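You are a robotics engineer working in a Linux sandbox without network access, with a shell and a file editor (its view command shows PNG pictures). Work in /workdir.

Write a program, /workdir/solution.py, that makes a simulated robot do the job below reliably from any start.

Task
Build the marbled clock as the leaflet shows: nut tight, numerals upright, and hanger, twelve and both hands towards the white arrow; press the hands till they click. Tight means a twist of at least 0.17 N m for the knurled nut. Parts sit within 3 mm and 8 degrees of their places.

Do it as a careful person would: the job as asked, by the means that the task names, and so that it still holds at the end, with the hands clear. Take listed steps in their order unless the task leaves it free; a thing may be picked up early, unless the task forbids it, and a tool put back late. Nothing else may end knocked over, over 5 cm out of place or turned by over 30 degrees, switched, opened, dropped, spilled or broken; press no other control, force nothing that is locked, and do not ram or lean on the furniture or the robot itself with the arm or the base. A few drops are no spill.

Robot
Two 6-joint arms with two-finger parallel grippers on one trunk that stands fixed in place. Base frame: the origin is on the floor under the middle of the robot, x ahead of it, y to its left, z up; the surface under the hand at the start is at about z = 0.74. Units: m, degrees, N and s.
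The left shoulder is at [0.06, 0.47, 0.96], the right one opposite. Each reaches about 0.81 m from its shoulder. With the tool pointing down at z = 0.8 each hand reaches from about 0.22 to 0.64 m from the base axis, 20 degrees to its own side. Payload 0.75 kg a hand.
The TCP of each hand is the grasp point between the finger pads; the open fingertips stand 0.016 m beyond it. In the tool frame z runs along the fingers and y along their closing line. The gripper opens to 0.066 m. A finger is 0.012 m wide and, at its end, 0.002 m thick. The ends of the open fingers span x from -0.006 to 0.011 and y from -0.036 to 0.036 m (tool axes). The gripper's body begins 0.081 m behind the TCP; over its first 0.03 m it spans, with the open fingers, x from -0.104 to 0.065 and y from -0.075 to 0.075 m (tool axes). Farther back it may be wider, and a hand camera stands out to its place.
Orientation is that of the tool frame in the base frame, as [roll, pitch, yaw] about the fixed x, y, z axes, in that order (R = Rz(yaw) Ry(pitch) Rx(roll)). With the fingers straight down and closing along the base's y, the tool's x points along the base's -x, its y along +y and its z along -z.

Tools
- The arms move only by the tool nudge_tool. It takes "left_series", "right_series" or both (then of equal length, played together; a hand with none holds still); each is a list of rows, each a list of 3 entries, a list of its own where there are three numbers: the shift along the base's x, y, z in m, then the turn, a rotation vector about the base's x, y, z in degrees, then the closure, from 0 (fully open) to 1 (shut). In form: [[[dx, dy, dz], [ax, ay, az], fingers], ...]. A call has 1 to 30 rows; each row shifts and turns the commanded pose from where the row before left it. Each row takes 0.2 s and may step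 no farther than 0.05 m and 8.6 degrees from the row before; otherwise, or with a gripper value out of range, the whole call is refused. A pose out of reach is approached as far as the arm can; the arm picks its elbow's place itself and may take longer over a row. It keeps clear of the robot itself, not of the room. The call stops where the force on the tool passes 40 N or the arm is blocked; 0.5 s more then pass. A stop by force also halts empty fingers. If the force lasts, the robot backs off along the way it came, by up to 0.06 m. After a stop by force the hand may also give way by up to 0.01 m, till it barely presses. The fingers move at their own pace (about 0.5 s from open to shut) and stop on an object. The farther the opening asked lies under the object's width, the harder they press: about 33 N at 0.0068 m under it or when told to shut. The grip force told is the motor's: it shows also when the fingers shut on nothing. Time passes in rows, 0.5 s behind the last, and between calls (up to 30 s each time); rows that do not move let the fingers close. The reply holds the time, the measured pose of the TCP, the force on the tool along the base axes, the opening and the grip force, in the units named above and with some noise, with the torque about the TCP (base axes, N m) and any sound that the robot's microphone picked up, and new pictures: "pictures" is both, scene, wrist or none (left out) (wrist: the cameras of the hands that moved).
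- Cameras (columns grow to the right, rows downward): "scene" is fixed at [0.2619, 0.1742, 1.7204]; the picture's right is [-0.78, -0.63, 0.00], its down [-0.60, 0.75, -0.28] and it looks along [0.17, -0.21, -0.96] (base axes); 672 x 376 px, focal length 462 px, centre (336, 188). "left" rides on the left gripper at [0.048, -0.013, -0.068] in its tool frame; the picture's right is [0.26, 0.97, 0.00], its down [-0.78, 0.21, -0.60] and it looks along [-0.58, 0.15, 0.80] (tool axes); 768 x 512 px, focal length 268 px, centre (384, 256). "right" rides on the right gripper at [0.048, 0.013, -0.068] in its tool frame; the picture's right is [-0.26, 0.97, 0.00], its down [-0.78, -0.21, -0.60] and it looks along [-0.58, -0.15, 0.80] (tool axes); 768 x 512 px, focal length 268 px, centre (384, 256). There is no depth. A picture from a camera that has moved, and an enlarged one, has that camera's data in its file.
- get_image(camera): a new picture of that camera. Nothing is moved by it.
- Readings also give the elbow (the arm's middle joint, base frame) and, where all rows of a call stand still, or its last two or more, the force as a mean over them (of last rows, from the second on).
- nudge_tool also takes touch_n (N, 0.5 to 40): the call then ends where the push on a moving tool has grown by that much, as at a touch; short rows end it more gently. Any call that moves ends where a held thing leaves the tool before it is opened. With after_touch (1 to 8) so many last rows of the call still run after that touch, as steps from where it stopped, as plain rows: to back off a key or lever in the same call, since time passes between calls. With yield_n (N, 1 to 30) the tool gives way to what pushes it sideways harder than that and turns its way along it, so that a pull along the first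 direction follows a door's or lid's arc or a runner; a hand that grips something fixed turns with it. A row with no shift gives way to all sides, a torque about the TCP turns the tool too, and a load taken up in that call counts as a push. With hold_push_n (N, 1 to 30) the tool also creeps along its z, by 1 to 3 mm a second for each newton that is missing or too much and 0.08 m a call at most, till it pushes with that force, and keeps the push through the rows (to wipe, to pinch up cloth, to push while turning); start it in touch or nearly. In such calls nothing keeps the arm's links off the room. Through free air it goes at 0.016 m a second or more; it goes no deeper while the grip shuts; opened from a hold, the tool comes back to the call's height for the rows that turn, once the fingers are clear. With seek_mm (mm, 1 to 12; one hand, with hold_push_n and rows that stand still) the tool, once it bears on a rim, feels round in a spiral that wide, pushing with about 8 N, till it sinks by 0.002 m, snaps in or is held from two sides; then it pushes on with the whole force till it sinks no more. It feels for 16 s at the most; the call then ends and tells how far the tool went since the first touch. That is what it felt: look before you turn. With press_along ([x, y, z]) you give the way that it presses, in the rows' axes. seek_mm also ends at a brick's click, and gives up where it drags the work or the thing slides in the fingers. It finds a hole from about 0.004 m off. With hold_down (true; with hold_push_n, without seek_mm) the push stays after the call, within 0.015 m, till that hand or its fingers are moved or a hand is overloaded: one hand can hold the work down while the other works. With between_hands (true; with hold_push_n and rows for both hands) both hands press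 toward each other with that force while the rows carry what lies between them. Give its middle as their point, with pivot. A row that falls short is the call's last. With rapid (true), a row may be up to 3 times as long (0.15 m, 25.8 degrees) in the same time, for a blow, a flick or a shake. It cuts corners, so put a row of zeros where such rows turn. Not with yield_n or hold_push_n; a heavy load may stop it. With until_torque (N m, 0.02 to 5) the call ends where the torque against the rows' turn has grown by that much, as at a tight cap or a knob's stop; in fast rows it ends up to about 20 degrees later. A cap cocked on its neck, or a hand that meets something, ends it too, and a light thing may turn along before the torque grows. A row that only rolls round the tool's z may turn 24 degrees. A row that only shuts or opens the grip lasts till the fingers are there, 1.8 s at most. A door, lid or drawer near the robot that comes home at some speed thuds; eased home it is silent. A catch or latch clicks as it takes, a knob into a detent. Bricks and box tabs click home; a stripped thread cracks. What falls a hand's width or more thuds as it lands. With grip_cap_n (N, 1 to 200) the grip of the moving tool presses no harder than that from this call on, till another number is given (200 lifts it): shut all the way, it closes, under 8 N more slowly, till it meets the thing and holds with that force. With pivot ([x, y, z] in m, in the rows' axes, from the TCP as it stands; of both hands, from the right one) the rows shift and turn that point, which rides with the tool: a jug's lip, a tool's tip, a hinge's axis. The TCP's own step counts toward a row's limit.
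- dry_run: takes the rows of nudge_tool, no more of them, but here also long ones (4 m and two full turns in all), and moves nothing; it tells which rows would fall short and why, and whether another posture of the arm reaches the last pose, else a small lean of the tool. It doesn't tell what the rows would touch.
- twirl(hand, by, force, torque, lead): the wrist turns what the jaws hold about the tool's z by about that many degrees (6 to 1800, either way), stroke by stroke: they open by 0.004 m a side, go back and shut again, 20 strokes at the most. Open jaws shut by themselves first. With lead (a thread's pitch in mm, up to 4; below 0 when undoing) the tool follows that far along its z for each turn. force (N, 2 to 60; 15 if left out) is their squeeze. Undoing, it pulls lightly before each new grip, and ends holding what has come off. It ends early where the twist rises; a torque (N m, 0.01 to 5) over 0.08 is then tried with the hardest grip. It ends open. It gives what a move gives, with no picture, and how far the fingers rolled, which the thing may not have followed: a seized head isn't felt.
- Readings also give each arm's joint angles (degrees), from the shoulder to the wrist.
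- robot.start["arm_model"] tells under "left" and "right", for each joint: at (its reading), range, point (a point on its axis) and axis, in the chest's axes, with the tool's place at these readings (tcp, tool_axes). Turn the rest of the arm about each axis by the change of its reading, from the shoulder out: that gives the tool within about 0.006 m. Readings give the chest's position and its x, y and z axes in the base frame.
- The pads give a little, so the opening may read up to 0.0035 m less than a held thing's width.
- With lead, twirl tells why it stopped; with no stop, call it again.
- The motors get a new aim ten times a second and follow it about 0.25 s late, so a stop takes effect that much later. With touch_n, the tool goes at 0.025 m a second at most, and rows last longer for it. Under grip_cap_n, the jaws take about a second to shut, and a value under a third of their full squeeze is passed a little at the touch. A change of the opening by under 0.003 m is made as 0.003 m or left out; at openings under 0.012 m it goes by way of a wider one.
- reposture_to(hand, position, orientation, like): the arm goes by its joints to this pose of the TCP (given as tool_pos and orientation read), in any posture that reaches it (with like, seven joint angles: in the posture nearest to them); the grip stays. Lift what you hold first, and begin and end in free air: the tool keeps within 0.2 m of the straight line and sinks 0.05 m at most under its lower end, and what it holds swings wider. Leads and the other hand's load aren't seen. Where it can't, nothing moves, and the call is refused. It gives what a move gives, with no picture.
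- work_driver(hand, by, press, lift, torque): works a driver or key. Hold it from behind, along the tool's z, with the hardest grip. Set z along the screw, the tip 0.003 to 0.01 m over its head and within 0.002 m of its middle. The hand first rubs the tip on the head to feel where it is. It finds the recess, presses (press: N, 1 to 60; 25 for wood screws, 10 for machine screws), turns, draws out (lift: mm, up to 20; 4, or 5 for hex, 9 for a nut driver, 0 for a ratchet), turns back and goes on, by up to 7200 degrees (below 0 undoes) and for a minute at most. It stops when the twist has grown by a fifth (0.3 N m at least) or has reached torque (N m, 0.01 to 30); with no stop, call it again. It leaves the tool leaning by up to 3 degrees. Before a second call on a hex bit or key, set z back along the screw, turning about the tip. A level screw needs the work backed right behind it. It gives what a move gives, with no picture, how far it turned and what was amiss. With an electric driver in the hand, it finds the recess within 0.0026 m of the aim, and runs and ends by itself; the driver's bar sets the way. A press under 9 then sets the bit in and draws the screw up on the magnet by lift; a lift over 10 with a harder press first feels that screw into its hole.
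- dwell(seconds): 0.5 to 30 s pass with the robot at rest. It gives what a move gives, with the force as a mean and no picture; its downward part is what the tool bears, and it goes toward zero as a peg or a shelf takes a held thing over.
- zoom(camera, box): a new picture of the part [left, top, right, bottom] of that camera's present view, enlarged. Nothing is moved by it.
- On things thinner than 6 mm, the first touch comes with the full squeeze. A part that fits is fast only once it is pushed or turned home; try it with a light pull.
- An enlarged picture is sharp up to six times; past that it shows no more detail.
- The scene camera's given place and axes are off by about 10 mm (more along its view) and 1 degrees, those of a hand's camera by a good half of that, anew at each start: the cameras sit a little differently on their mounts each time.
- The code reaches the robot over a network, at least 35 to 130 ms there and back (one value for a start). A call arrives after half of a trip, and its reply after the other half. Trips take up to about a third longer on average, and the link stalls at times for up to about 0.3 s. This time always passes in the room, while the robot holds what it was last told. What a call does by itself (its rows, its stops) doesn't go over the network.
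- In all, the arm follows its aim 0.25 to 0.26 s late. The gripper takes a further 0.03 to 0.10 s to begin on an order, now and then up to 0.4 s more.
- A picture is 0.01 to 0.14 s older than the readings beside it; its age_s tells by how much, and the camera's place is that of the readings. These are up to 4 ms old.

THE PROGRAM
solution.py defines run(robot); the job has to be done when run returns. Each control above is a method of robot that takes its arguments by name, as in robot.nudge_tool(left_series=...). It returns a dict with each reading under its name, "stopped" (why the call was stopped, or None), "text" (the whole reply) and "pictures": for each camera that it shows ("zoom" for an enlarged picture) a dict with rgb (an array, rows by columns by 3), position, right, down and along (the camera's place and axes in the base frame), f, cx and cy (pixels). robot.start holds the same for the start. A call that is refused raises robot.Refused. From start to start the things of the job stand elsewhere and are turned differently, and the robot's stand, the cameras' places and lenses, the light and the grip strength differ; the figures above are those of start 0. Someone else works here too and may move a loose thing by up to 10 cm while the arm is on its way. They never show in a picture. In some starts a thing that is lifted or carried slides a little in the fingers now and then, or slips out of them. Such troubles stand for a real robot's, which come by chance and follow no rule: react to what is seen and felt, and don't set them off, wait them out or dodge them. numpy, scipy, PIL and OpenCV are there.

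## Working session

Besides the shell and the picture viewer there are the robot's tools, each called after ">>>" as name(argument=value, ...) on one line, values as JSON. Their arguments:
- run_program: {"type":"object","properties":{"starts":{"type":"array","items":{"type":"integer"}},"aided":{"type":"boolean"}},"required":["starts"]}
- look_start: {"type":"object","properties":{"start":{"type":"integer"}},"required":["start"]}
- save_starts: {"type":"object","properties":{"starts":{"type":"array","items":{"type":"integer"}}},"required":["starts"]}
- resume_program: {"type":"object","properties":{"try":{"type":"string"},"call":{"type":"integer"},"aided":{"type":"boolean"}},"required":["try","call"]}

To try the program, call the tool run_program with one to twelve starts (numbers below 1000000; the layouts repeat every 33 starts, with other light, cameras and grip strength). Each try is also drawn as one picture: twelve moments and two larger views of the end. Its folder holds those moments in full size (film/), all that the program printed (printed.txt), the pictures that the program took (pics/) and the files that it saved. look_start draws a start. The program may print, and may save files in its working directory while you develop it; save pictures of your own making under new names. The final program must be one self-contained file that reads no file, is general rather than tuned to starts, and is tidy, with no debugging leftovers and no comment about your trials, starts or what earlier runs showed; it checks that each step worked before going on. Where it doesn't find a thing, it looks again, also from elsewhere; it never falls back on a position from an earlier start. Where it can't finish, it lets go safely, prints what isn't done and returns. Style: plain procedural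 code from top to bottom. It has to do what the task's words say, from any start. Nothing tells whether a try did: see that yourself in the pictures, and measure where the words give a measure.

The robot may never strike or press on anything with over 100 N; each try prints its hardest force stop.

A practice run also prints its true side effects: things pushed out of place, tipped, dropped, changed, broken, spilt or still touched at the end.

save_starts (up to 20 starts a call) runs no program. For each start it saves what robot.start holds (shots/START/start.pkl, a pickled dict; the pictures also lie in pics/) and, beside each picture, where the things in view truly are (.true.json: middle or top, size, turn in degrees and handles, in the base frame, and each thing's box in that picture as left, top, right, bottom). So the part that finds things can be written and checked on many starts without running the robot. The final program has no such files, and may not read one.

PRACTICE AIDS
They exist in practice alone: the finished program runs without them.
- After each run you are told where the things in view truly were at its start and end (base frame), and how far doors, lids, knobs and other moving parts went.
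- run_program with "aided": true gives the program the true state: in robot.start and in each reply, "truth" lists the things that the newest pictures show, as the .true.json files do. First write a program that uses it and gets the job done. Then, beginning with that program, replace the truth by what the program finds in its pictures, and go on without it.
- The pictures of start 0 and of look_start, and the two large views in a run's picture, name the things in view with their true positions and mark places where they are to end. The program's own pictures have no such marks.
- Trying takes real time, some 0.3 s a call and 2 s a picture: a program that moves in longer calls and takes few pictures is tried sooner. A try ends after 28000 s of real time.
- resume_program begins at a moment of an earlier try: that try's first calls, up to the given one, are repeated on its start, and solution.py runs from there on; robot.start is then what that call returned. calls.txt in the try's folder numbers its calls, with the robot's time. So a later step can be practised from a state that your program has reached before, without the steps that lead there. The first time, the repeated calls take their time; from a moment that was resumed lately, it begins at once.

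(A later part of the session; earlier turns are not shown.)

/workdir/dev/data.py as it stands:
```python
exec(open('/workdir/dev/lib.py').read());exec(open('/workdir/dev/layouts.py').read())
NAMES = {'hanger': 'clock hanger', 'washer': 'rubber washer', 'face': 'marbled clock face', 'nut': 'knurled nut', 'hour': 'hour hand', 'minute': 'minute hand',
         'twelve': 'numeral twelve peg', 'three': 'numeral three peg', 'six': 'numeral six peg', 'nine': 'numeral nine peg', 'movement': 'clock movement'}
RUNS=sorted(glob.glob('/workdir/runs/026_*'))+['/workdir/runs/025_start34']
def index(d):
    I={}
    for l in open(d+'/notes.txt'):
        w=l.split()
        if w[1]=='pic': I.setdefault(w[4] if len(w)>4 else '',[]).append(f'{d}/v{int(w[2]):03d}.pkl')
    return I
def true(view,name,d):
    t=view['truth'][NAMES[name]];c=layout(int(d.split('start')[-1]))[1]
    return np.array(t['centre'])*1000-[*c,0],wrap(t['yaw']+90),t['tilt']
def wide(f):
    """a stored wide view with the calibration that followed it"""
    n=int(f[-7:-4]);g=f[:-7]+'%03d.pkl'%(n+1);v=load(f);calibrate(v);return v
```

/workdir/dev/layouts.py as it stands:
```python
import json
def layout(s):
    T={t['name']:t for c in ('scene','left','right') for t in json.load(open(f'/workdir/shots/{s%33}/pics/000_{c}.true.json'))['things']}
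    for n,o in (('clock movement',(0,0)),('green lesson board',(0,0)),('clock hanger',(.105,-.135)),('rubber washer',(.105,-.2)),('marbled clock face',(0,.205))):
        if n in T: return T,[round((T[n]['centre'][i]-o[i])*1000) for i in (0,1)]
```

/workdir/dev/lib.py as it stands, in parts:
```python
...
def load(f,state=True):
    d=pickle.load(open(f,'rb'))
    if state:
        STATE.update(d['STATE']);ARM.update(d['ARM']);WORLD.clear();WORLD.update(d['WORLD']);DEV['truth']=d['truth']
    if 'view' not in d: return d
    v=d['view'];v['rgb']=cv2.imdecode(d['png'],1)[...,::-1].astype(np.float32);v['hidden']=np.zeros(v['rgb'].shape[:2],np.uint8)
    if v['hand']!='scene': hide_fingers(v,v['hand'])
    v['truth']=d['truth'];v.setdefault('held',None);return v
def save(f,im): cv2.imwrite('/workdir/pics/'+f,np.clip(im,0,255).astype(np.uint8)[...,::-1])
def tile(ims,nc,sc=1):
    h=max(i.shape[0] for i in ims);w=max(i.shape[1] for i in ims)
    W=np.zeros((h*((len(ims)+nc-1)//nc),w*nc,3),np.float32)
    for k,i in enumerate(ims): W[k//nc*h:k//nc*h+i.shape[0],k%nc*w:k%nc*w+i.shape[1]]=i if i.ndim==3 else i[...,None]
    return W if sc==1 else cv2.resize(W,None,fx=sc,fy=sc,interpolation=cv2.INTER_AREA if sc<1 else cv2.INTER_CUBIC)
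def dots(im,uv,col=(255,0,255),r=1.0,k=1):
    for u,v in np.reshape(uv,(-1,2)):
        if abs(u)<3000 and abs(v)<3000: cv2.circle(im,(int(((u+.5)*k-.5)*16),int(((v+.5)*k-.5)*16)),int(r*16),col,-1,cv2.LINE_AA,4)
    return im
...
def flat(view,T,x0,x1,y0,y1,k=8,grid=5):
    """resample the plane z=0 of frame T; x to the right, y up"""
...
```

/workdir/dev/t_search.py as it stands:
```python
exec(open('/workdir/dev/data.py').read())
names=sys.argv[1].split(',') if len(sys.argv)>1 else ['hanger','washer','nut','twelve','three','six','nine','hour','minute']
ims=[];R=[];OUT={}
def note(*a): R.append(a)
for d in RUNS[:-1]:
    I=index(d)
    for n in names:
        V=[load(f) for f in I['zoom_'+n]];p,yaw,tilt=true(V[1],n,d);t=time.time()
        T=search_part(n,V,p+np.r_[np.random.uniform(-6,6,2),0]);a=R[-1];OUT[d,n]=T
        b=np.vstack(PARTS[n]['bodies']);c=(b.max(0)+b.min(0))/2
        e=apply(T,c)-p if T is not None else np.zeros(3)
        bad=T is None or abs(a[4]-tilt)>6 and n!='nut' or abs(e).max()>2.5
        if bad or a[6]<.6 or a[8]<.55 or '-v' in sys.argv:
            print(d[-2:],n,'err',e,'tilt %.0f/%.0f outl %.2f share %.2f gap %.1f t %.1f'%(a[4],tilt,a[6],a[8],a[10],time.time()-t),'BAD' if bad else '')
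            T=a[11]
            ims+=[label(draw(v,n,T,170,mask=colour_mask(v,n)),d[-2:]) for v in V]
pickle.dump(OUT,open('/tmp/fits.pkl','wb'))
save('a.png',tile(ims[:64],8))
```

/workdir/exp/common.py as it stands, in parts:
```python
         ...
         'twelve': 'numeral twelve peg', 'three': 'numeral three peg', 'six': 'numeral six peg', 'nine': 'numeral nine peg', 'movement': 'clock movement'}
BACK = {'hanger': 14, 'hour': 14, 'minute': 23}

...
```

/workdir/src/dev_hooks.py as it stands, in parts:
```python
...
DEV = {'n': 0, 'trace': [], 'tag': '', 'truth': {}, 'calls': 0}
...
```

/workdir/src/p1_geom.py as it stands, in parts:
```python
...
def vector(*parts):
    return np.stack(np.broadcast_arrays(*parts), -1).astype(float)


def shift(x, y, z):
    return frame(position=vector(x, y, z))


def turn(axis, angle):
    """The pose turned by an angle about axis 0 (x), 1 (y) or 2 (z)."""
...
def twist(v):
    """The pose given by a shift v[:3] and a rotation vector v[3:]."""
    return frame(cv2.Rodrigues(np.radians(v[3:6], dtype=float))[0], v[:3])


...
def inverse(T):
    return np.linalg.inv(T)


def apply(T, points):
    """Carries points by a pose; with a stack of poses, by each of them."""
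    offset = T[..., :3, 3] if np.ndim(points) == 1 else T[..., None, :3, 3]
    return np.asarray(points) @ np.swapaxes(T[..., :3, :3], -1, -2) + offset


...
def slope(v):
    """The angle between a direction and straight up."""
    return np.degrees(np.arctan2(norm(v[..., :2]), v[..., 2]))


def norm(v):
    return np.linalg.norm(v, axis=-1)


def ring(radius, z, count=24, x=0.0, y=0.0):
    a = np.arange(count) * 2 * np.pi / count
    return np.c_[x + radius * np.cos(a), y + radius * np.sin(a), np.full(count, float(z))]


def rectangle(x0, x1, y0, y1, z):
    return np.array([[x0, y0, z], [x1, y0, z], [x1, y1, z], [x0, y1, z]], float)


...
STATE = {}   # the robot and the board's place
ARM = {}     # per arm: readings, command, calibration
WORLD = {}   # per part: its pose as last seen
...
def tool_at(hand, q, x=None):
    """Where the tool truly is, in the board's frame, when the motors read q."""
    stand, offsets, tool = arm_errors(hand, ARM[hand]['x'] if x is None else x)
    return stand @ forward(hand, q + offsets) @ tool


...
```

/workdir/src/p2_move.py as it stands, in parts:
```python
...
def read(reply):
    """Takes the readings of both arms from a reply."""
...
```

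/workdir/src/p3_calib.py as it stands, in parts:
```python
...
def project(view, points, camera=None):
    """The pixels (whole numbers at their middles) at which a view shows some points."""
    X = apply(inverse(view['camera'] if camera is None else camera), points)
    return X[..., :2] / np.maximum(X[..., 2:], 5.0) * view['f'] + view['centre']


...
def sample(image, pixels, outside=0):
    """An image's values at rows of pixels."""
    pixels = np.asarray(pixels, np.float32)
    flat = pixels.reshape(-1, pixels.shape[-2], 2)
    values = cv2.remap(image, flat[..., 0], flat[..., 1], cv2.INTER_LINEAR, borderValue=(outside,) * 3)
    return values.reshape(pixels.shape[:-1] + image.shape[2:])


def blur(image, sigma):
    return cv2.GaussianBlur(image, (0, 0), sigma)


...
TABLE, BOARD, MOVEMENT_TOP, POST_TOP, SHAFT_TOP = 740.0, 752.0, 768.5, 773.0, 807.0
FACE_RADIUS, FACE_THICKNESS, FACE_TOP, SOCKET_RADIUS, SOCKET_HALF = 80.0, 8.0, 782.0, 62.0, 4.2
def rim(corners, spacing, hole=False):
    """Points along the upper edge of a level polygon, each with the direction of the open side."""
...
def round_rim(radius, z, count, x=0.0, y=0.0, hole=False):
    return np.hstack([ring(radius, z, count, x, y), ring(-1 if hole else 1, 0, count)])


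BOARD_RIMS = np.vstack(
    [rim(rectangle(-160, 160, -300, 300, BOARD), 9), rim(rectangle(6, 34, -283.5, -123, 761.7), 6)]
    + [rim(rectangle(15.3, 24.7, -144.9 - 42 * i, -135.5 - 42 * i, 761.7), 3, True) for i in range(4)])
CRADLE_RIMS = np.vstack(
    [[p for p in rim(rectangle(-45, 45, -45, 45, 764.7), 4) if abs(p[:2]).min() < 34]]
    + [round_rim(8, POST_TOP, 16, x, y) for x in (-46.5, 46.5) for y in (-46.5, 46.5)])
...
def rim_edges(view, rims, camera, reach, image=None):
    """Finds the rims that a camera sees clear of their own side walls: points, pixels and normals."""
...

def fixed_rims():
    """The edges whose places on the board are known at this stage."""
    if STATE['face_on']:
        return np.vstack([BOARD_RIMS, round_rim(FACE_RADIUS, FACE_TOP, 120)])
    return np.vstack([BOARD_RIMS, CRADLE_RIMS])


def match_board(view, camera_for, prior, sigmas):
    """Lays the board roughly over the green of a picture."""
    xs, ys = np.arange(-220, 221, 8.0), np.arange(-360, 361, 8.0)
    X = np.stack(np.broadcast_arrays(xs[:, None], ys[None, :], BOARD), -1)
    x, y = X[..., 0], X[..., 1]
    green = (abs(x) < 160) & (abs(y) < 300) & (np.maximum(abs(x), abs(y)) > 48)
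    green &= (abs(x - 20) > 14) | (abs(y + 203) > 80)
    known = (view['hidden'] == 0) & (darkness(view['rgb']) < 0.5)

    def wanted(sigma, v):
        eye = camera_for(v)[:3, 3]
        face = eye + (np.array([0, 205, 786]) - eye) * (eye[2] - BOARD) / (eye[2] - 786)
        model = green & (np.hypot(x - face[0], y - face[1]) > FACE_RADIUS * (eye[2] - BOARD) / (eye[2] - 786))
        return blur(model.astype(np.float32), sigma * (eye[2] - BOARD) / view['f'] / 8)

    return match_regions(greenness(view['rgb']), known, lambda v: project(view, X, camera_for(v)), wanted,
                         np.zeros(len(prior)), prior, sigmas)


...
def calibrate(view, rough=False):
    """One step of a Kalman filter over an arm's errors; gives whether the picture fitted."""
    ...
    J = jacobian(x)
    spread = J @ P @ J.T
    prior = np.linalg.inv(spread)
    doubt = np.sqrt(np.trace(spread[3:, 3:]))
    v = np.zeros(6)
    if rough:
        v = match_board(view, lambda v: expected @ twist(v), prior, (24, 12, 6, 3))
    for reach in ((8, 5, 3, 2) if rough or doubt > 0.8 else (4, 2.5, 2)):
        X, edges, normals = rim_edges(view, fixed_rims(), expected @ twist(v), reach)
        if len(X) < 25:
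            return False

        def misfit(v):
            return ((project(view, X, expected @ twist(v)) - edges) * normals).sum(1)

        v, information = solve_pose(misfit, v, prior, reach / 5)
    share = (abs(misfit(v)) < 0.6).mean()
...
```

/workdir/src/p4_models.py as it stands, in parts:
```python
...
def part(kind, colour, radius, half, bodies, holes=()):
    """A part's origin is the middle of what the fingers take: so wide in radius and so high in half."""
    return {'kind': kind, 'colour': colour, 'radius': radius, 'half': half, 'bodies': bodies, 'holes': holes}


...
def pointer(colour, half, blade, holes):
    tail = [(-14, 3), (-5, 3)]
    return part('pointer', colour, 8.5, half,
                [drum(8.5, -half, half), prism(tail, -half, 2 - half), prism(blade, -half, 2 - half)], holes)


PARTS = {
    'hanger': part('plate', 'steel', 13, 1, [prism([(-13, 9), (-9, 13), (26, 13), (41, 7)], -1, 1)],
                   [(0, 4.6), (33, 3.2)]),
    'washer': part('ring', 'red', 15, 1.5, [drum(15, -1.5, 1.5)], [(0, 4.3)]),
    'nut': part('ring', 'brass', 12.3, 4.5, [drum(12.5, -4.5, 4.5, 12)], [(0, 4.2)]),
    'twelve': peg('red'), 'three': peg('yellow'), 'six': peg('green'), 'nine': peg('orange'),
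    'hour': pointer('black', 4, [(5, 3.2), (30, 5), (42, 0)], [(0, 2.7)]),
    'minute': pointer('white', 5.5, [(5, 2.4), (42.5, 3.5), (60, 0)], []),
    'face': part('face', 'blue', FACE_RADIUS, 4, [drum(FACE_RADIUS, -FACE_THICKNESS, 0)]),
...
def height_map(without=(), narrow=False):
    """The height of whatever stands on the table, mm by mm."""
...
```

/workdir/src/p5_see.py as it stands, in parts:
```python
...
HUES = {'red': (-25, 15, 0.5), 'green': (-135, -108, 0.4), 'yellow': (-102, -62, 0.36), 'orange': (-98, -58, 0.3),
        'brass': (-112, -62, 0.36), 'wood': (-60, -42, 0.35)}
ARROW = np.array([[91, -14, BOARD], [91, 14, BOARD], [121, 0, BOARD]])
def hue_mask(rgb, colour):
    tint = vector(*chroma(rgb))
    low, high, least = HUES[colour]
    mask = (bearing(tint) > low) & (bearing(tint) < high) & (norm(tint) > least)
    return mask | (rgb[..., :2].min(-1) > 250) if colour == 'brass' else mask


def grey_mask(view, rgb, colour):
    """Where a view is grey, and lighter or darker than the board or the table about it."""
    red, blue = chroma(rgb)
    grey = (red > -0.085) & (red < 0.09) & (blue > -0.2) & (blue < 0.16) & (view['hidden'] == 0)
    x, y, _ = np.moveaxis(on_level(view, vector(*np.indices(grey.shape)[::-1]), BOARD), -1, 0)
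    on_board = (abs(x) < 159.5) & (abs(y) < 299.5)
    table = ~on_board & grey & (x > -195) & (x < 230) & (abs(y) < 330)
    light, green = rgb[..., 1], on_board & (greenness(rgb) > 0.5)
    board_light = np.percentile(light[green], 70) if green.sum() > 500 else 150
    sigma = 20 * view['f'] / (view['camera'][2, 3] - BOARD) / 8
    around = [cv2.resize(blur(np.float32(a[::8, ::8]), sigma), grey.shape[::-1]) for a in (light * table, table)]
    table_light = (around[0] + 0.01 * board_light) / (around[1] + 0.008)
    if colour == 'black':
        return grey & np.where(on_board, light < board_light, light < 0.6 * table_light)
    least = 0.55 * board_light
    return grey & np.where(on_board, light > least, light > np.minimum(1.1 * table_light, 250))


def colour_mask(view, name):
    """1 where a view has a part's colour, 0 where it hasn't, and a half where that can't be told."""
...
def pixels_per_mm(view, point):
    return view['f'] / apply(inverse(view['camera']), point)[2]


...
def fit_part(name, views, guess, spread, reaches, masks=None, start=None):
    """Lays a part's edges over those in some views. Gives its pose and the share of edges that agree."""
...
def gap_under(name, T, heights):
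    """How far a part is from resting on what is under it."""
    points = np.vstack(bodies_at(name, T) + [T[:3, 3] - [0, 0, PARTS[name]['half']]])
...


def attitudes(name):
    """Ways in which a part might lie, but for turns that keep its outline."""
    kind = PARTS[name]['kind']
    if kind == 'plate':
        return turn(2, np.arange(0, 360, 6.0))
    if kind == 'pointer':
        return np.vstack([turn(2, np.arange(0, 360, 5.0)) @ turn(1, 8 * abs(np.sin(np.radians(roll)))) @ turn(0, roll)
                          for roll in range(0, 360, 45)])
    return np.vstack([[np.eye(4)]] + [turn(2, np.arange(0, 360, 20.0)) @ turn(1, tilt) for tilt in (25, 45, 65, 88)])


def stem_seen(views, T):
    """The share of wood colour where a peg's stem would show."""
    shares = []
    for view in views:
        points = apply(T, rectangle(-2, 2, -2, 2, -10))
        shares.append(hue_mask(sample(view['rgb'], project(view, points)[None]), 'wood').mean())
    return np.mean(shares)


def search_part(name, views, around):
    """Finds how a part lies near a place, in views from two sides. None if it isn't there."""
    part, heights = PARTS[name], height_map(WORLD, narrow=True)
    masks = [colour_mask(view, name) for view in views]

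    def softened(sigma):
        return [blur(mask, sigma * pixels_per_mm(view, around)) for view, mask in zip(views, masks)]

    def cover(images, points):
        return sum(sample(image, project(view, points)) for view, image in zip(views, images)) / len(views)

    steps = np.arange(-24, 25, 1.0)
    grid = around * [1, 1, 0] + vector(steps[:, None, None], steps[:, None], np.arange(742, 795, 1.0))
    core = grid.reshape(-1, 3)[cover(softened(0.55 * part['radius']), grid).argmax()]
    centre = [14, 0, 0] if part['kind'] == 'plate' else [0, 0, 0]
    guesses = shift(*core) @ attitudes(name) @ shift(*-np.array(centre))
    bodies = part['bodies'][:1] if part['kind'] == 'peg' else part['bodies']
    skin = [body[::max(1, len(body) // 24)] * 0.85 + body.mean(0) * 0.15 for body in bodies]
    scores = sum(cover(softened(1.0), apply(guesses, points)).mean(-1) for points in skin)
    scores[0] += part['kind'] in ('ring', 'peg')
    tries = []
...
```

View /workdir/pics/a.png

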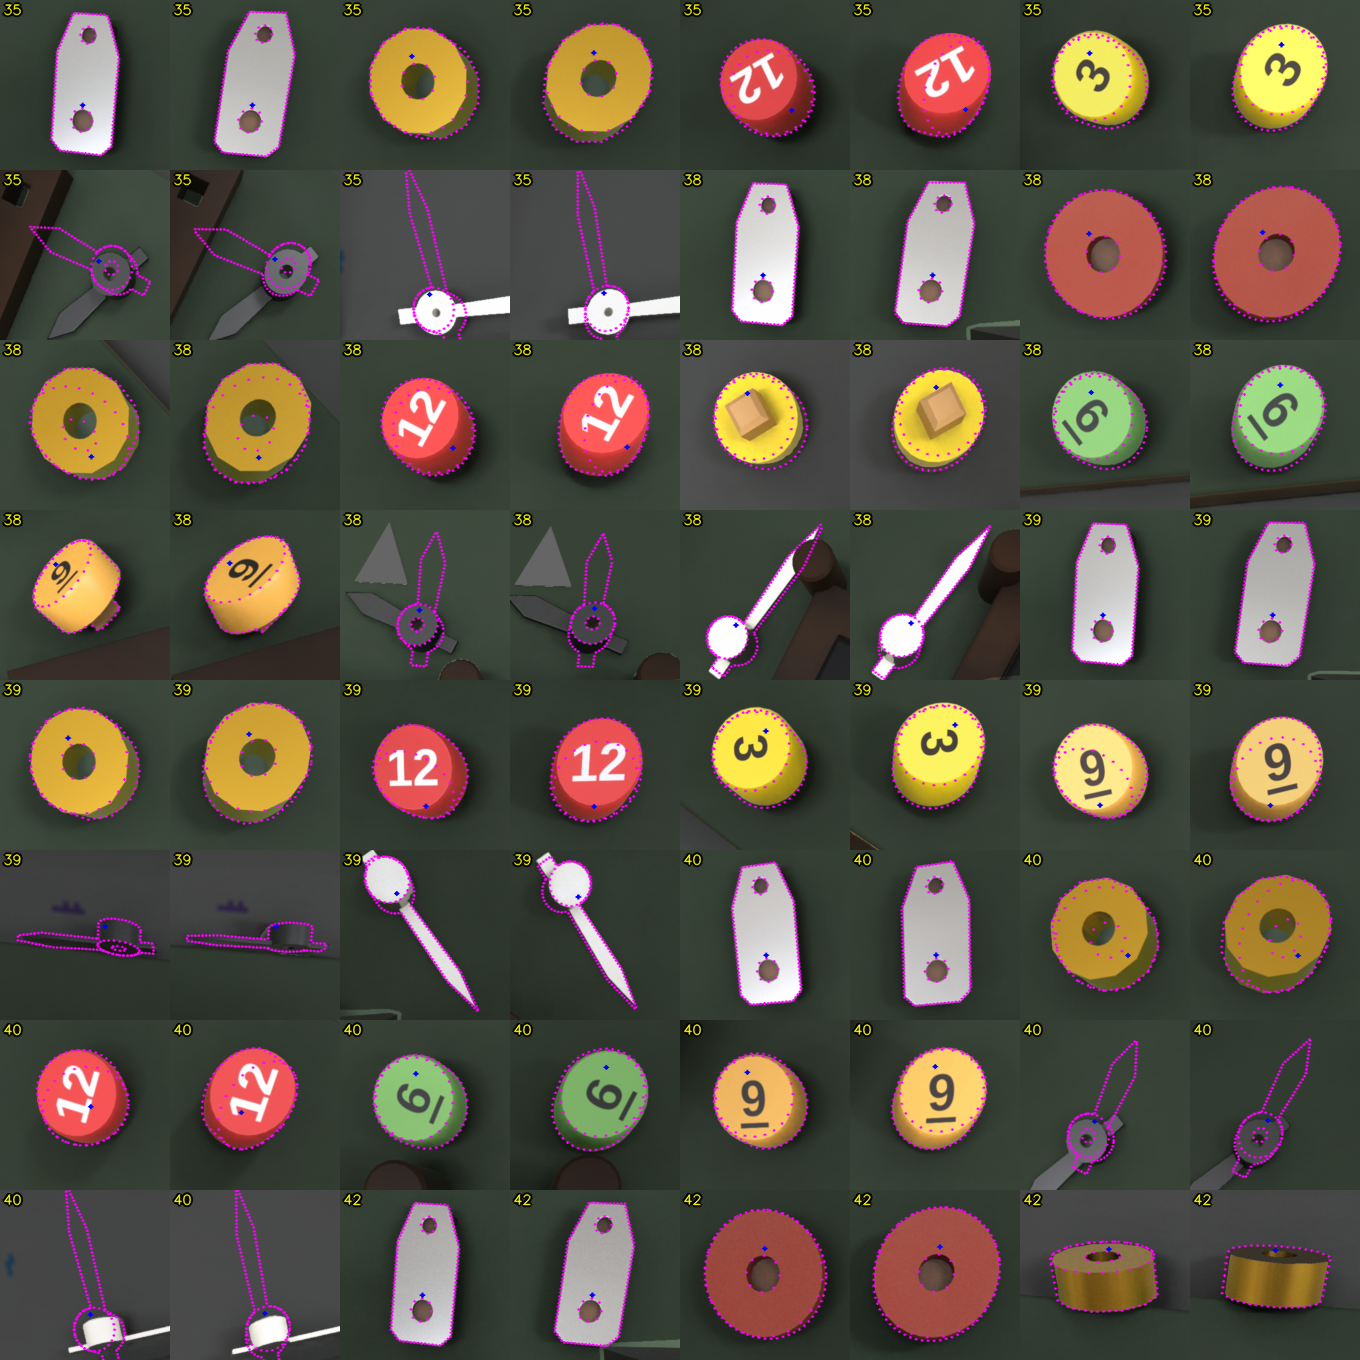

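```bash
cd /workdir && cat > /tmp/t.py <<'EOF'
exec(open('/workdir/dev/data.py').read())
ims=[];os.remove('pics/a.png')
for n,z,zc in (('hanger',1,761),('hour',-2,756),('minute',-3.5,757.5)):
    F=[];E=[]
    for d in RUNS[:-1]:
        for f in index(d)['zoom_'+n]:
            v=load(f);p,yaw,tilt=true(v,n,d)
            if tilt>3: continue
            p[2]=zc;T=shift(*(p-{'hanger':14,'hour':11.4,'minute':21}.get(n,0)*turn(2,yaw)[:3,0]))@turn(2,yaw)
            T,sh=fit_part(n,[v],T,[3,3,.01,.01,.01,5],(4,3,2,1,.6,.4));E.append(np.r_[sh,(inverse(T)@np.r_[p,1])[:2]])
            F.append(flat(v,T@shift(0,0,z),-18,64,-15,15,12,0).astype(float))
    print(n,np.median(E,0),np.array(v['truth'][NAMES[n]]['size'])*1000)
    im=np.median(F,0).astype(np.uint8);im=np.ascontiguousarray(im)
    for x in range(-15,65,5): im[::4,(x+18)*12]=(0,255,255);cv2.putText(im,str(x),((x+18)*12+1,10),0,.4,(255,255,0))
    for y in range(-10,15,5): im[(15-y)*12,::4]=(0,255,255)
    for b in PARTS[n]['bodies']: dots(im,np.c_[(b[:,0]+18)*12,(15-b[:,1])*12]-.5,(255,0,0),2)
    for x,r in PARTS[n]['holes']: b=ring(r,0,12,x);dots(im,np.c_[(b[:,0]+18)*12,(15-b[:,1])*12]-.5,(255,0,0),2)
    ims.append(im)
save('a.png',tile(ims,1))
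EOF
python3 /tmp/t.py
```

```text
hanger [ 0.76 13.59  0.13] [26. 54.  2.]
hour [ 0.75 11.93  0.04] [17. 56.  8.]
minute [ 0.59 20.91 -0.12] [17. 74. 11.]
```

View /workdir/pics/a.png

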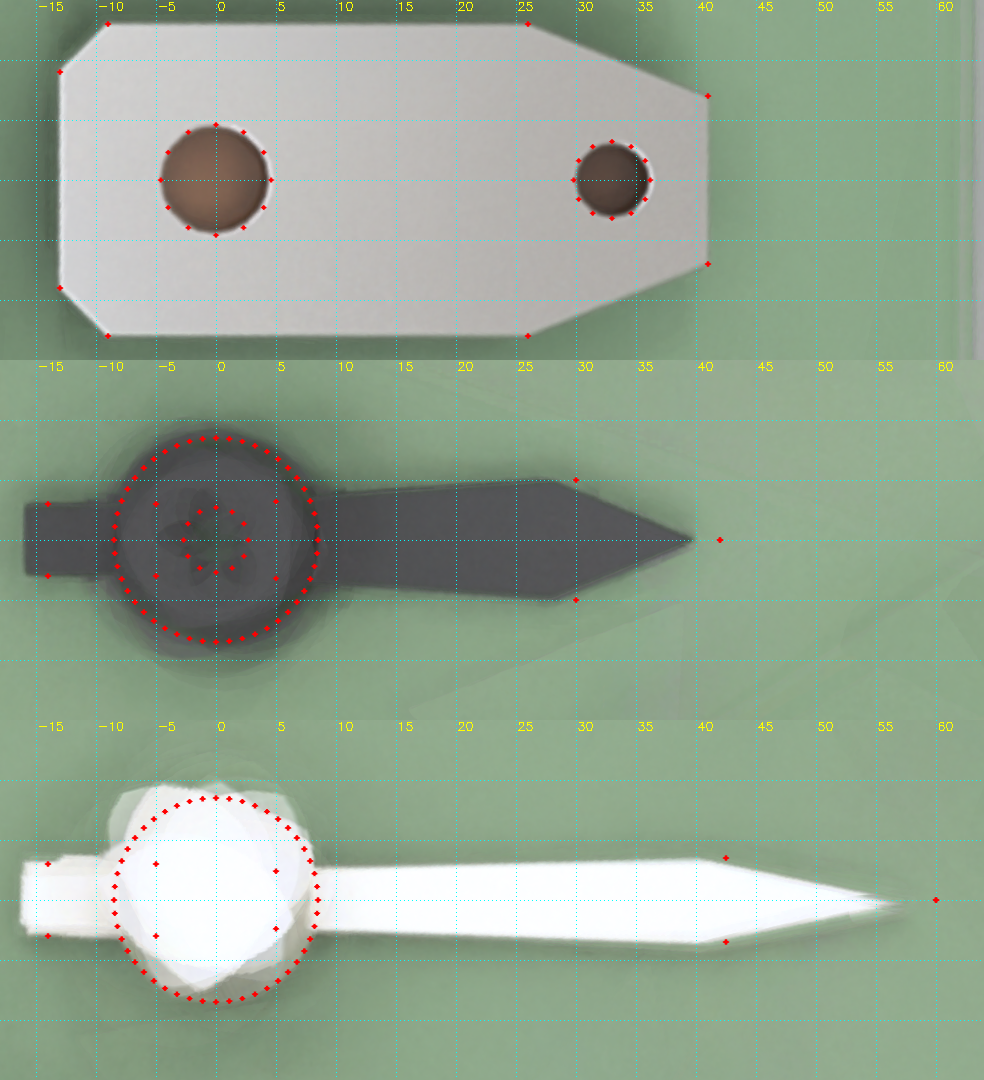

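```bash
cd /workdir && sed -i 's/tail = \[(-14, 3), (-5, 3)\]/tail = [(-16, 3), (-5, 3)]/; s/\[(5, 3.2), (30, 5), (42, 0)\]/[(5, 3.5), (28, 5), (40, 0)]/; s/\[(5, 2.4), (42.5, 3.5), (60, 0)\]/[(5, 2.45), (40.6, 3.5), (58, 0)]/' src/p4_models.py && sed -i "s/'hour': 14, 'minute': 23/'hour': 12, 'minute': 21/" exp/common.py && python3 dev/t_search.py
```

```text
35 nut err [-0.63 -0.21  2.78] tilt 1/0 outl 1.00 share 0.85 gap 2.1 t 0.4 BAD
35 hour err [0. 0. 0.] tilt 33/0 outl 0.63 share 0.21 gap -2.8 t 0.4 BAD
38 nine err [-0.77 -1.5   2.51] tilt 90/42 outl 0.63 share 0.55 gap -0.0 t 0.5 BAD
39 nut err [-0.09 -0.19  1.04] tilt 0/0 outl 1.00 share 0.55 gap 0.5 t 0.4 
40 six err [ 0.35  0.49 -0.19] tilt 4/0 outl 1.00 share 0.48 gap -0.4 t 0.4 
40 minute err [ 0.35 -0.64  2.03] tilt 77/90 outl 0.81 share 0.45 gap -1.1 t 0.5 BAD
42 nut err [0. 0. 0.] tilt 61/50 outl 0.63 share 0.50 gap -2.6 t 0.4 BAD
42 hour err [0. 0. 0.] tilt 42/0 outl 0.56 share 0.32 gap -3.7 t 0.4 BAD
44 hanger err [ 0.33 -0.05  1.57] tilt 5/0 outl 1.00 share 0.52 gap 1.9 t 0.4 
44 washer err [-0.16 -0.24  2.51] tilt 2/0 outl 1.00 share 0.76 gap 2.0 t 0.4 BAD
44 six err [-0.93  1.12  1.89] tilt 0/0 outl 1.00 share 0.48 gap 1.9 t 0.4 
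44 hour err [0. 0. 0.] tilt 138/0 outl 0.74 share 0.46 gap -4.0 t 0.4 BAD
46 six err [ 0.08  0.16 -0.06] tilt 1/0 outl 1.00 share 0.54 gap -0.1 t 0.5 
46 hour err [0. 0. 0.] tilt 2/0 outl 0.36 share 0.43 gap 1.4 t 0.4 BAD
49 twelve err [0.08 0.38 6.34] tilt 174/0 outl 1.00 share 0.64 gap 5.3 t 0.4 BAD
49 six err [ 0.51 -0.12  4.97] tilt 173/0 outl 1.00 share 0.47 gap 3.9 t 0.4 BAD
49 nine err [ 4.4  -1.88  2.5 ] tilt 84/42 outl 0.74 share 0.57 gap -0.0 t 0.5 BAD
53 nut err [-0.68  0.85  3.  ] tilt 1/0 outl 1.00 share 0.62 gap 2.2 t 0.4 BAD
60 hanger err [-0.47  0.33  2.22] tilt 6/0 outl 0.95 share 0.48 gap 2.6 t 0.4 BAD
60 six err [ 0.19 -0.27 -0.21] tilt 0/0 outl 1.00 share 0.50 gap -0.2 t 0.4 
60 hour err [0. 0. 0.] tilt 0/0 outl 0.36 share 0.57 gap -0.1 t 0.5 BAD
```

View /workdir/pics/a.png

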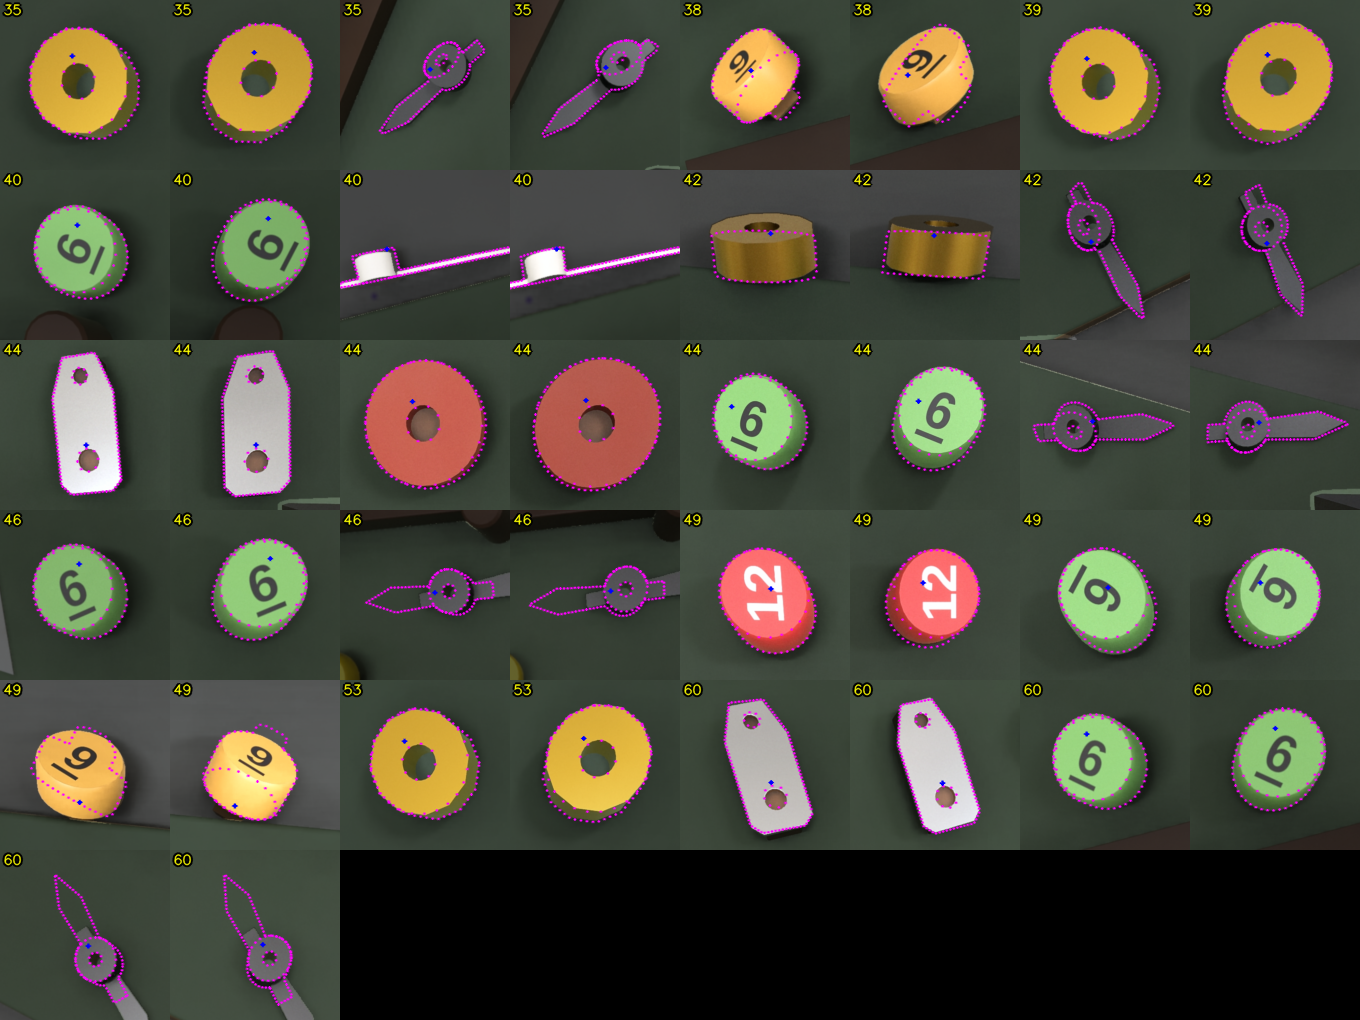

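```bash
cd /workdir && python3 - <<'EOF'
s=open('/workdir/src/p5_see.py').read()
a=s.index("def attitudes(")
s=s[:a]+'''def attitudes(name):
    """Ways in which a part might lie, each with all its turns about the vertical that must be told apart."""
    kind, yaws = PARTS[name]['kind'], turn(2, np.arange(0, 360, 4.0))
    if kind == 'plate':
        return [yaws]
    if kind == 'pointer':
        return [yaws @ turn(1, 8 * abs(np.sin(np.radians(roll)))) @ turn(0, roll) for roll in range(0, 360, 45)]
    return [turn(2, [yaw]) @ turn(1, tilt) for tilt, step in ((0, 360), (22, 60), (43, 30), (66, 30), (88, 24))
            for yaw in range(0, 360, step)]


def stem_evidence(views, T):
    """From -1 to 1: whether a peg's stem shows where this pose puts it in sight."""
    votes = []
    for view in views:
        eye = apply(inverse(T), view['camera'][:3, 3])
        colours = sample(view['rgb'], project(view, apply(T, rectangle(-2, 2, -2, 2, -10)))[None])
        votes.append((2 * hue_mask(colours, 'wood').mean() - 1) * (eye[2] < 0.3 * norm(eye)))
    return np.mean(votes)


def search_part(name, views, around):
    """Finds how a part lies near a place, in views from two sides. None if it isn't there."""
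    part, heights = PARTS[name], height_map(WORLD, narrow=True)
    masks = [colour_mask(view, name) for view in views]
    coarse, fine = ([blur(mask, sigma * pixels_per_mm(view, around)) for view, mask in zip(views, masks)]
                    for sigma in (0.5 * part['radius'], 1.0))

    def cover(images, points):
        return sum(sample(image, project(view, points)) for view, image in zip(views, images))

    steps = np.arange(-26, 27, 1.0)
    grid = around * [1, 1, 0] + vector(steps[:, None, None], steps[:, None], np.arange(742, 795, 1.0))
    core = grid.reshape(-1, 3)[cover(coarse, grid).argmax()]
    places = shift(*(core + 3 * np.array(list(itertools.product((0, -1, 1), repeat=3)))).T)
    skin = part['skin']
    rough = []
    for turns in attitudes(name):
        guesses = (places[:, None] @ turns @ shift(*-part['core'])).reshape(-1, 4, 4)
        guess = guesses[cover(fine, apply(guesses, skin)).mean(-1).argmax()]
        rough.append(fit_part(name, views, guess, [6, 6, 6, 2, 2, 4], (4, 2.5, 1.5), masks))
    tries = []
    for T, outline_share in rough[:1] + sorted(rough[1:], key=lambda fit: -fit[1])[:7]:
        for T in [T, T @ turn(0, 180)] if part['kind'] == 'peg' else [T]:
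            T, share = fit_part(name, views, T, [2, 2, 2, 6, 6, 6], (1.5, 1.0, 0.7, 0.5))
            stem = stem_evidence(views, T) if part['kind'] == 'peg' else 0
            afloat = max(abs(gap_under(name, T, heights)) - 2, 0)
            tries.append((share + 0.5 * outline_share + 0.2 * stem - 0.03 * afloat, share, outline_share, T))
    score, share, outline_share, T = max(tries, key=lambda entry: entry[0])
    note('search', name, T[:3, 3], 'tilt', slope(T[:3, 2]), 'outline', outline_share, 'share', share, 'gap', gap_under(name, T, heights), T)  #DEV
    return T if score > 0.8 and share > 0.45 else None
'''
s=s.replace("return grey & np.where(on_board, light < board_light, light < 0.6 * table_light)","dark = (rgb.max(-1) < 0.33 * board_light) & (red < 0.15)\n        return dark | grey & np.where(on_board, light < board_light, light < 0.6 * table_light)")
s=s.replace("'wood': (-60, -42, 0.35)","'wood': (-62, -42, 0.33)")
open('/workdir/src/p5_see.py','w').write(s)
s=open('/workdir/src/p4_models.py').read()
s=s.replace('''    return {'kind': kind, 'colour': colour, 'radius': radius, 'half': half, 'bodies': bodies, 'holes': holes}''','''    core = np.array([14.0 if kind == 'plate' else 0, 0, 0])
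    skin = np.vstack([body.mean(0) + (body[::max(1, len(body) // 12)] - body.mean(0)) * share
                      for body in (bodies[:1] if kind == 'peg' else bodies) for share in (0.4, 0.85)])
    return {'kind': kind, 'colour': colour, 'radius': radius, 'half': half, 'bodies': bodies, 'holes': holes,
            'core': core, 'skin': skin}''')
open('/workdir/src/p4_models.py','w').write(s)
EOF
python3 dev/t_search.py; cat > /tmp/t.py <<'EOF'
exec(open('/workdir/dev/data.py').read())
ims=[]
for d in RUNS:
    L=open(d+'/notes.txt').read().split('\n')
    for i,l in enumerate(L):
        if ' wide_' in l and ('calib' not in L[i+1] or 'False' in L[i+3]):
            f=f'{d}/v{int(l.split()[2]):03d}.pkl';v=load(f);im=np.ascontiguousarray(v['rgb'].astype(np.uint8))
            X,e,n=rim_edges(v,fixed_rims(),v['camera'],4);dots(im,project(v,fixed_rims()[:,:3]),(255,0,0),1.5);dots(im,e,(0,255,255),1.5)
            print(d[-2:],l,L[i+1][:70] if 'calib' in L[i+1] else '',len(X));ims.append(im)
save('b.png',tile(ims[:9],3,.6))
EOF
python3 /tmp/t.py
```

```text
35 nut err [-0.62 -0.21  2.77] tilt 1/0 outl 1.00 share 0.88 gap 2.1 t 0.9 BAD
40 six err [ 0.28  0.42 -0.07] tilt 3/0 outl 1.00 share 0.50 gap -0.3 t 0.8 
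40 minute err [ 0.61 -0.57  0.51] tilt 79/90 outl 0.73 share 0.53 gap -1.1 t 0.5 BAD
44 washer err [-0.14 -0.24  2.5 ] tilt 2/0 outl 1.00 share 0.82 gap 2.0 t 0.8 BAD
49 six err [ 0.19 -0.28 -0.82] tilt 2/0 outl 1.00 share 0.46 gap -0.9 t 0.9 
53 nut err [-0.68  0.86  2.99] tilt 1/0 outl 0.99 share 0.75 gap 2.3 t 0.7 BAD
60 hanger err [-0.45  0.33  2.19] tilt 6/0 outl 0.97 share 0.55 gap 2.6 t 0.2 BAD
60 six err [ 0.19 -0.22 -0.24] tilt 0/0 outl 1.00 share 0.55 gap -0.2 t 1.1 
38  152.5 pic 35 right wide_six  0
39  144.2 pic 31 right wide_three  18
39  156.2 pic 39 right wide_nine  13
42  157.6 pic 37 left wide_nine  7
44  137.4 pic 27 right wide_twelve  10
49  134.7 pic 25 left wide_twelve  12
49  141.1 pic 29 left wide_three  6
49  146.5 pic 33 left wide_six  7
55  161.3 pic 37 left wide_nine  10
60  163.0 pic 43 right wide_hour  6
34  142.0 pic 41 left wide_nine  1
```

View /workdir/pics/b.png

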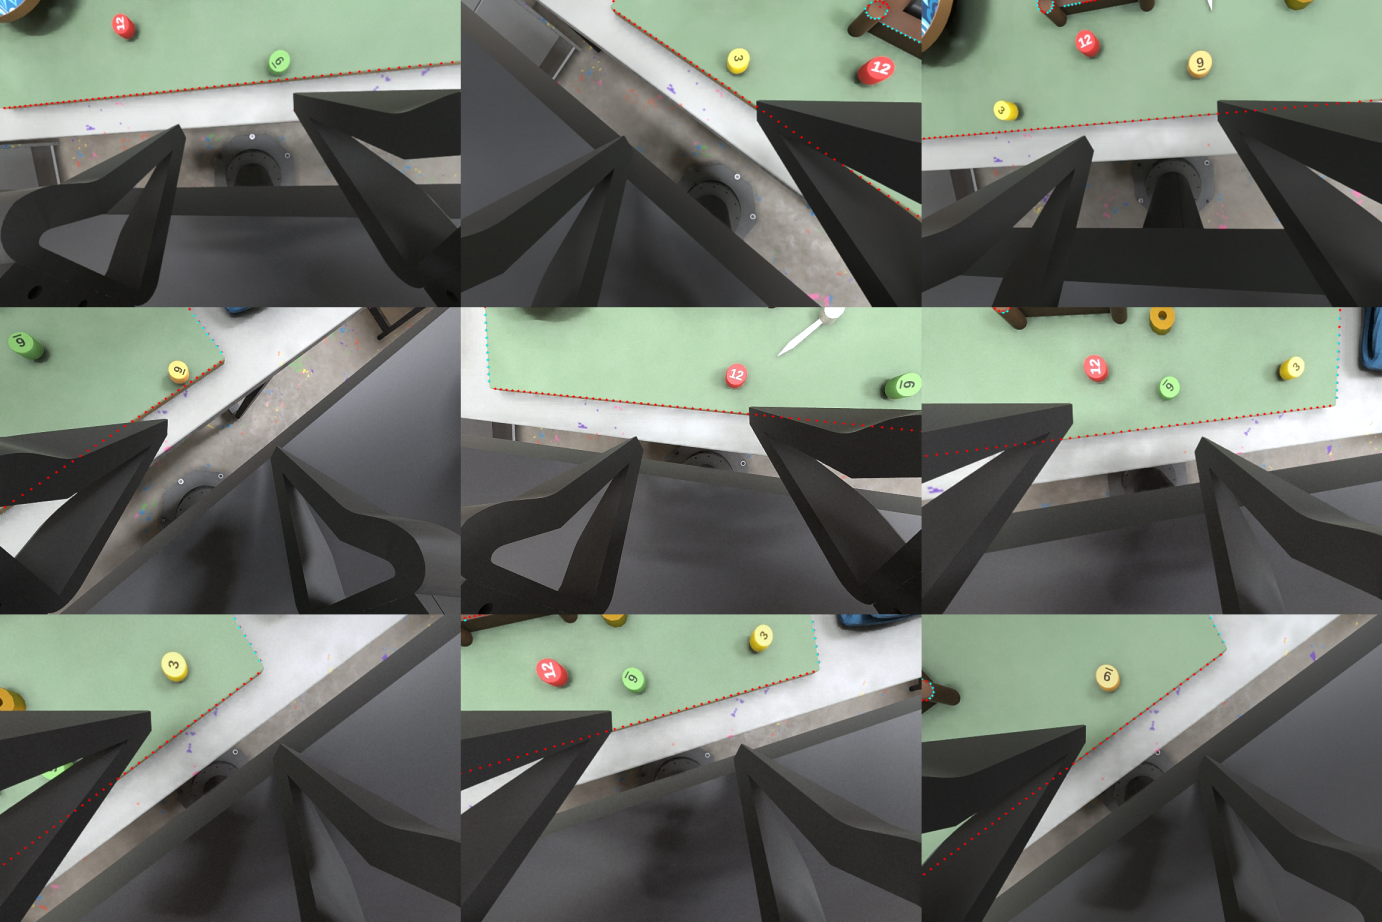

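```bash
cd /workdir && python3 - <<'EOF'
s=open('/workdir/src/p3_calib.py').read()
s=s.replace('''BOARD_RIMS = np.vstack(
    [rim(rectangle(-160, 160, -300, 300, BOARD), 9), rim(rectangle(6, 34, -283.5, -123, 761.7), 6)]
''','''BOARD_RIM = rim(rectangle(-160, 160, -300, 300, BOARD), 9)
RACK_RIMS = np.vstack(
    [rim(rectangle(6, 34, -283.5, -123, 761.7), 6)]
''')
a=s.index('def fixed_rims(');b=s.index('def match_board(')
s=s[:a]+'''def fixed_edges(view, camera, reach):
    """Finds the edges whose places on the board are known at this stage."""
    middle = round_rim(FACE_RADIUS, FACE_TOP, 120) if STATE['face_on'] else CRADLE_RIMS
    found = (rim_edges(view, BOARD_RIM, camera, reach, (view['rgb'][..., 1] - view['rgb'][..., 0]) / 30),
             rim_edges(view, np.vstack([RACK_RIMS, middle]), camera, reach))
    return [np.vstack(both) for both in zip(*found)]


'''+s[b:]
s=s.replace("rim_edges(view, fixed_rims(), expected @ twist(v), reach)","fixed_edges(view, expected @ twist(v), reach)")
open('/workdir/src/p3_calib.py','w').write(s)
EOF
cat > /tmp/t.py <<'EOF'
exec(open('/workdir/dev/data.py').read())
# replay the calibration of each run with the present code; report innovation and the triangulated height of flat parts
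R=[]
def note(*a): R.append(a)
def replay(d):
    I=index(d);F=sorted((f,t) for t,fs in I.items() for f in fs);saved={};out={};fails=0
    for f,t in F:
        if t=='boot': continue
        v=load(f);h=v['hand']
        if h in saved: ARM[h].update(saved[h])
        v['camera']=tool_at(h,v['q'])@ARM[h]['mount']
        if not t.startswith('zoom'): fails+=not calibrate(v)
        else: out.setdefault(t[5:],[]).append(v)
        saved[h]={k:ARM[h][k] for k in('x','P','seen_at','errors')}
    return out,fails
Z=[]
for d in RUNS[:-1]:
    out,fails=replay(d);z=[]
    for n in ('washer','nut','twelve','three','six','nine'):
        V=out[n];p,yaw,tilt=true(V[1],n,d)
        if tilt>3: continue
        p[2]={'washer':761.5,'nut':756.5}.get(n,763.5)
        T,sh=fit_part(n,V,shift(*p),[3,3,3,.1,.1,.1],(3,2,1,.6,.5));z.append(T[:3,3]-p)
    print(d[-2:],fails,np.array(z)[:,2]);Z+=z
print(np.mean(Z,0),np.std(Z,0),np.median([a[3] for a in R if a[0]=='calib']))
EOF
python3 /tmp/t.py; cat > /tmp/t2.py <<'EOF'
exec(open('/workdir/dev/data.py').read())
ims=[];M={}
for n in ('twelve','three','six','nine'):
    F=[]
    for d in RUNS[:-1]:
        for f in index(d)['zoom_'+n]:
            v=load(f);p,yaw,tilt=true(v,n,d)
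            if tilt>3: continue
            p[2]=763.5;T,sh=fit_part(n,[v],shift(*p)@turn(2,yaw),[3,3,.3,.1,.1,.01],(3,2,1,.6,.5))
            F.append(flat(v,T@shift(0,0,4.5)@turn(2,-90),-10,10,-10,10,16,0).astype(float))
    im=np.ascontiguousarray(np.median(F,0).astype(np.uint8));M[n]=im.copy()
    for x in range(-8,10,2): im[::4,(x+10)*16]=(0,0,255);im[(10-x)*16,::4]=(0,0,255)
    ims.append(im)
pickle.dump(M,open('/workdir/dev/numerals.pkl','wb'));save('a.png',tile(ims,4))
EOF
python3 /tmp/t2.py
```

```text
35 0 [0.81 2.46 0.69 0.48 0.12 0.69]
38 0 [0.87 1.09 0.67 1.  ]
39 0 [0.81 0.47 1.11 0.91 0.74 1.96]
40 0 [0.93 0.71 0.56 0.79 0.02 1.42]
42 1 [0.67 1.65 0.24 1.  ]
44 0 [2.52 0.82 0.77 2.74 0.31]
46 0 [1.18 0.47 0.92 0.19 0.61]
49 0 [0.46 1.51 0.57 1.22 1.24]
53 0 [2.24 2.61 1.72 1.09 1.26]
55 0 [1.01 0.99 0.5  1.52 0.07 0.75]
60 0 [0.66 1.47 1.6  0.41 0.72 1.16]
64 0 [1.19 0.18 1.57 0.67 1.41]
[-0.11 -0.03  1.  ] [0.43 0.32 0.62] 0.8333333333333334
```

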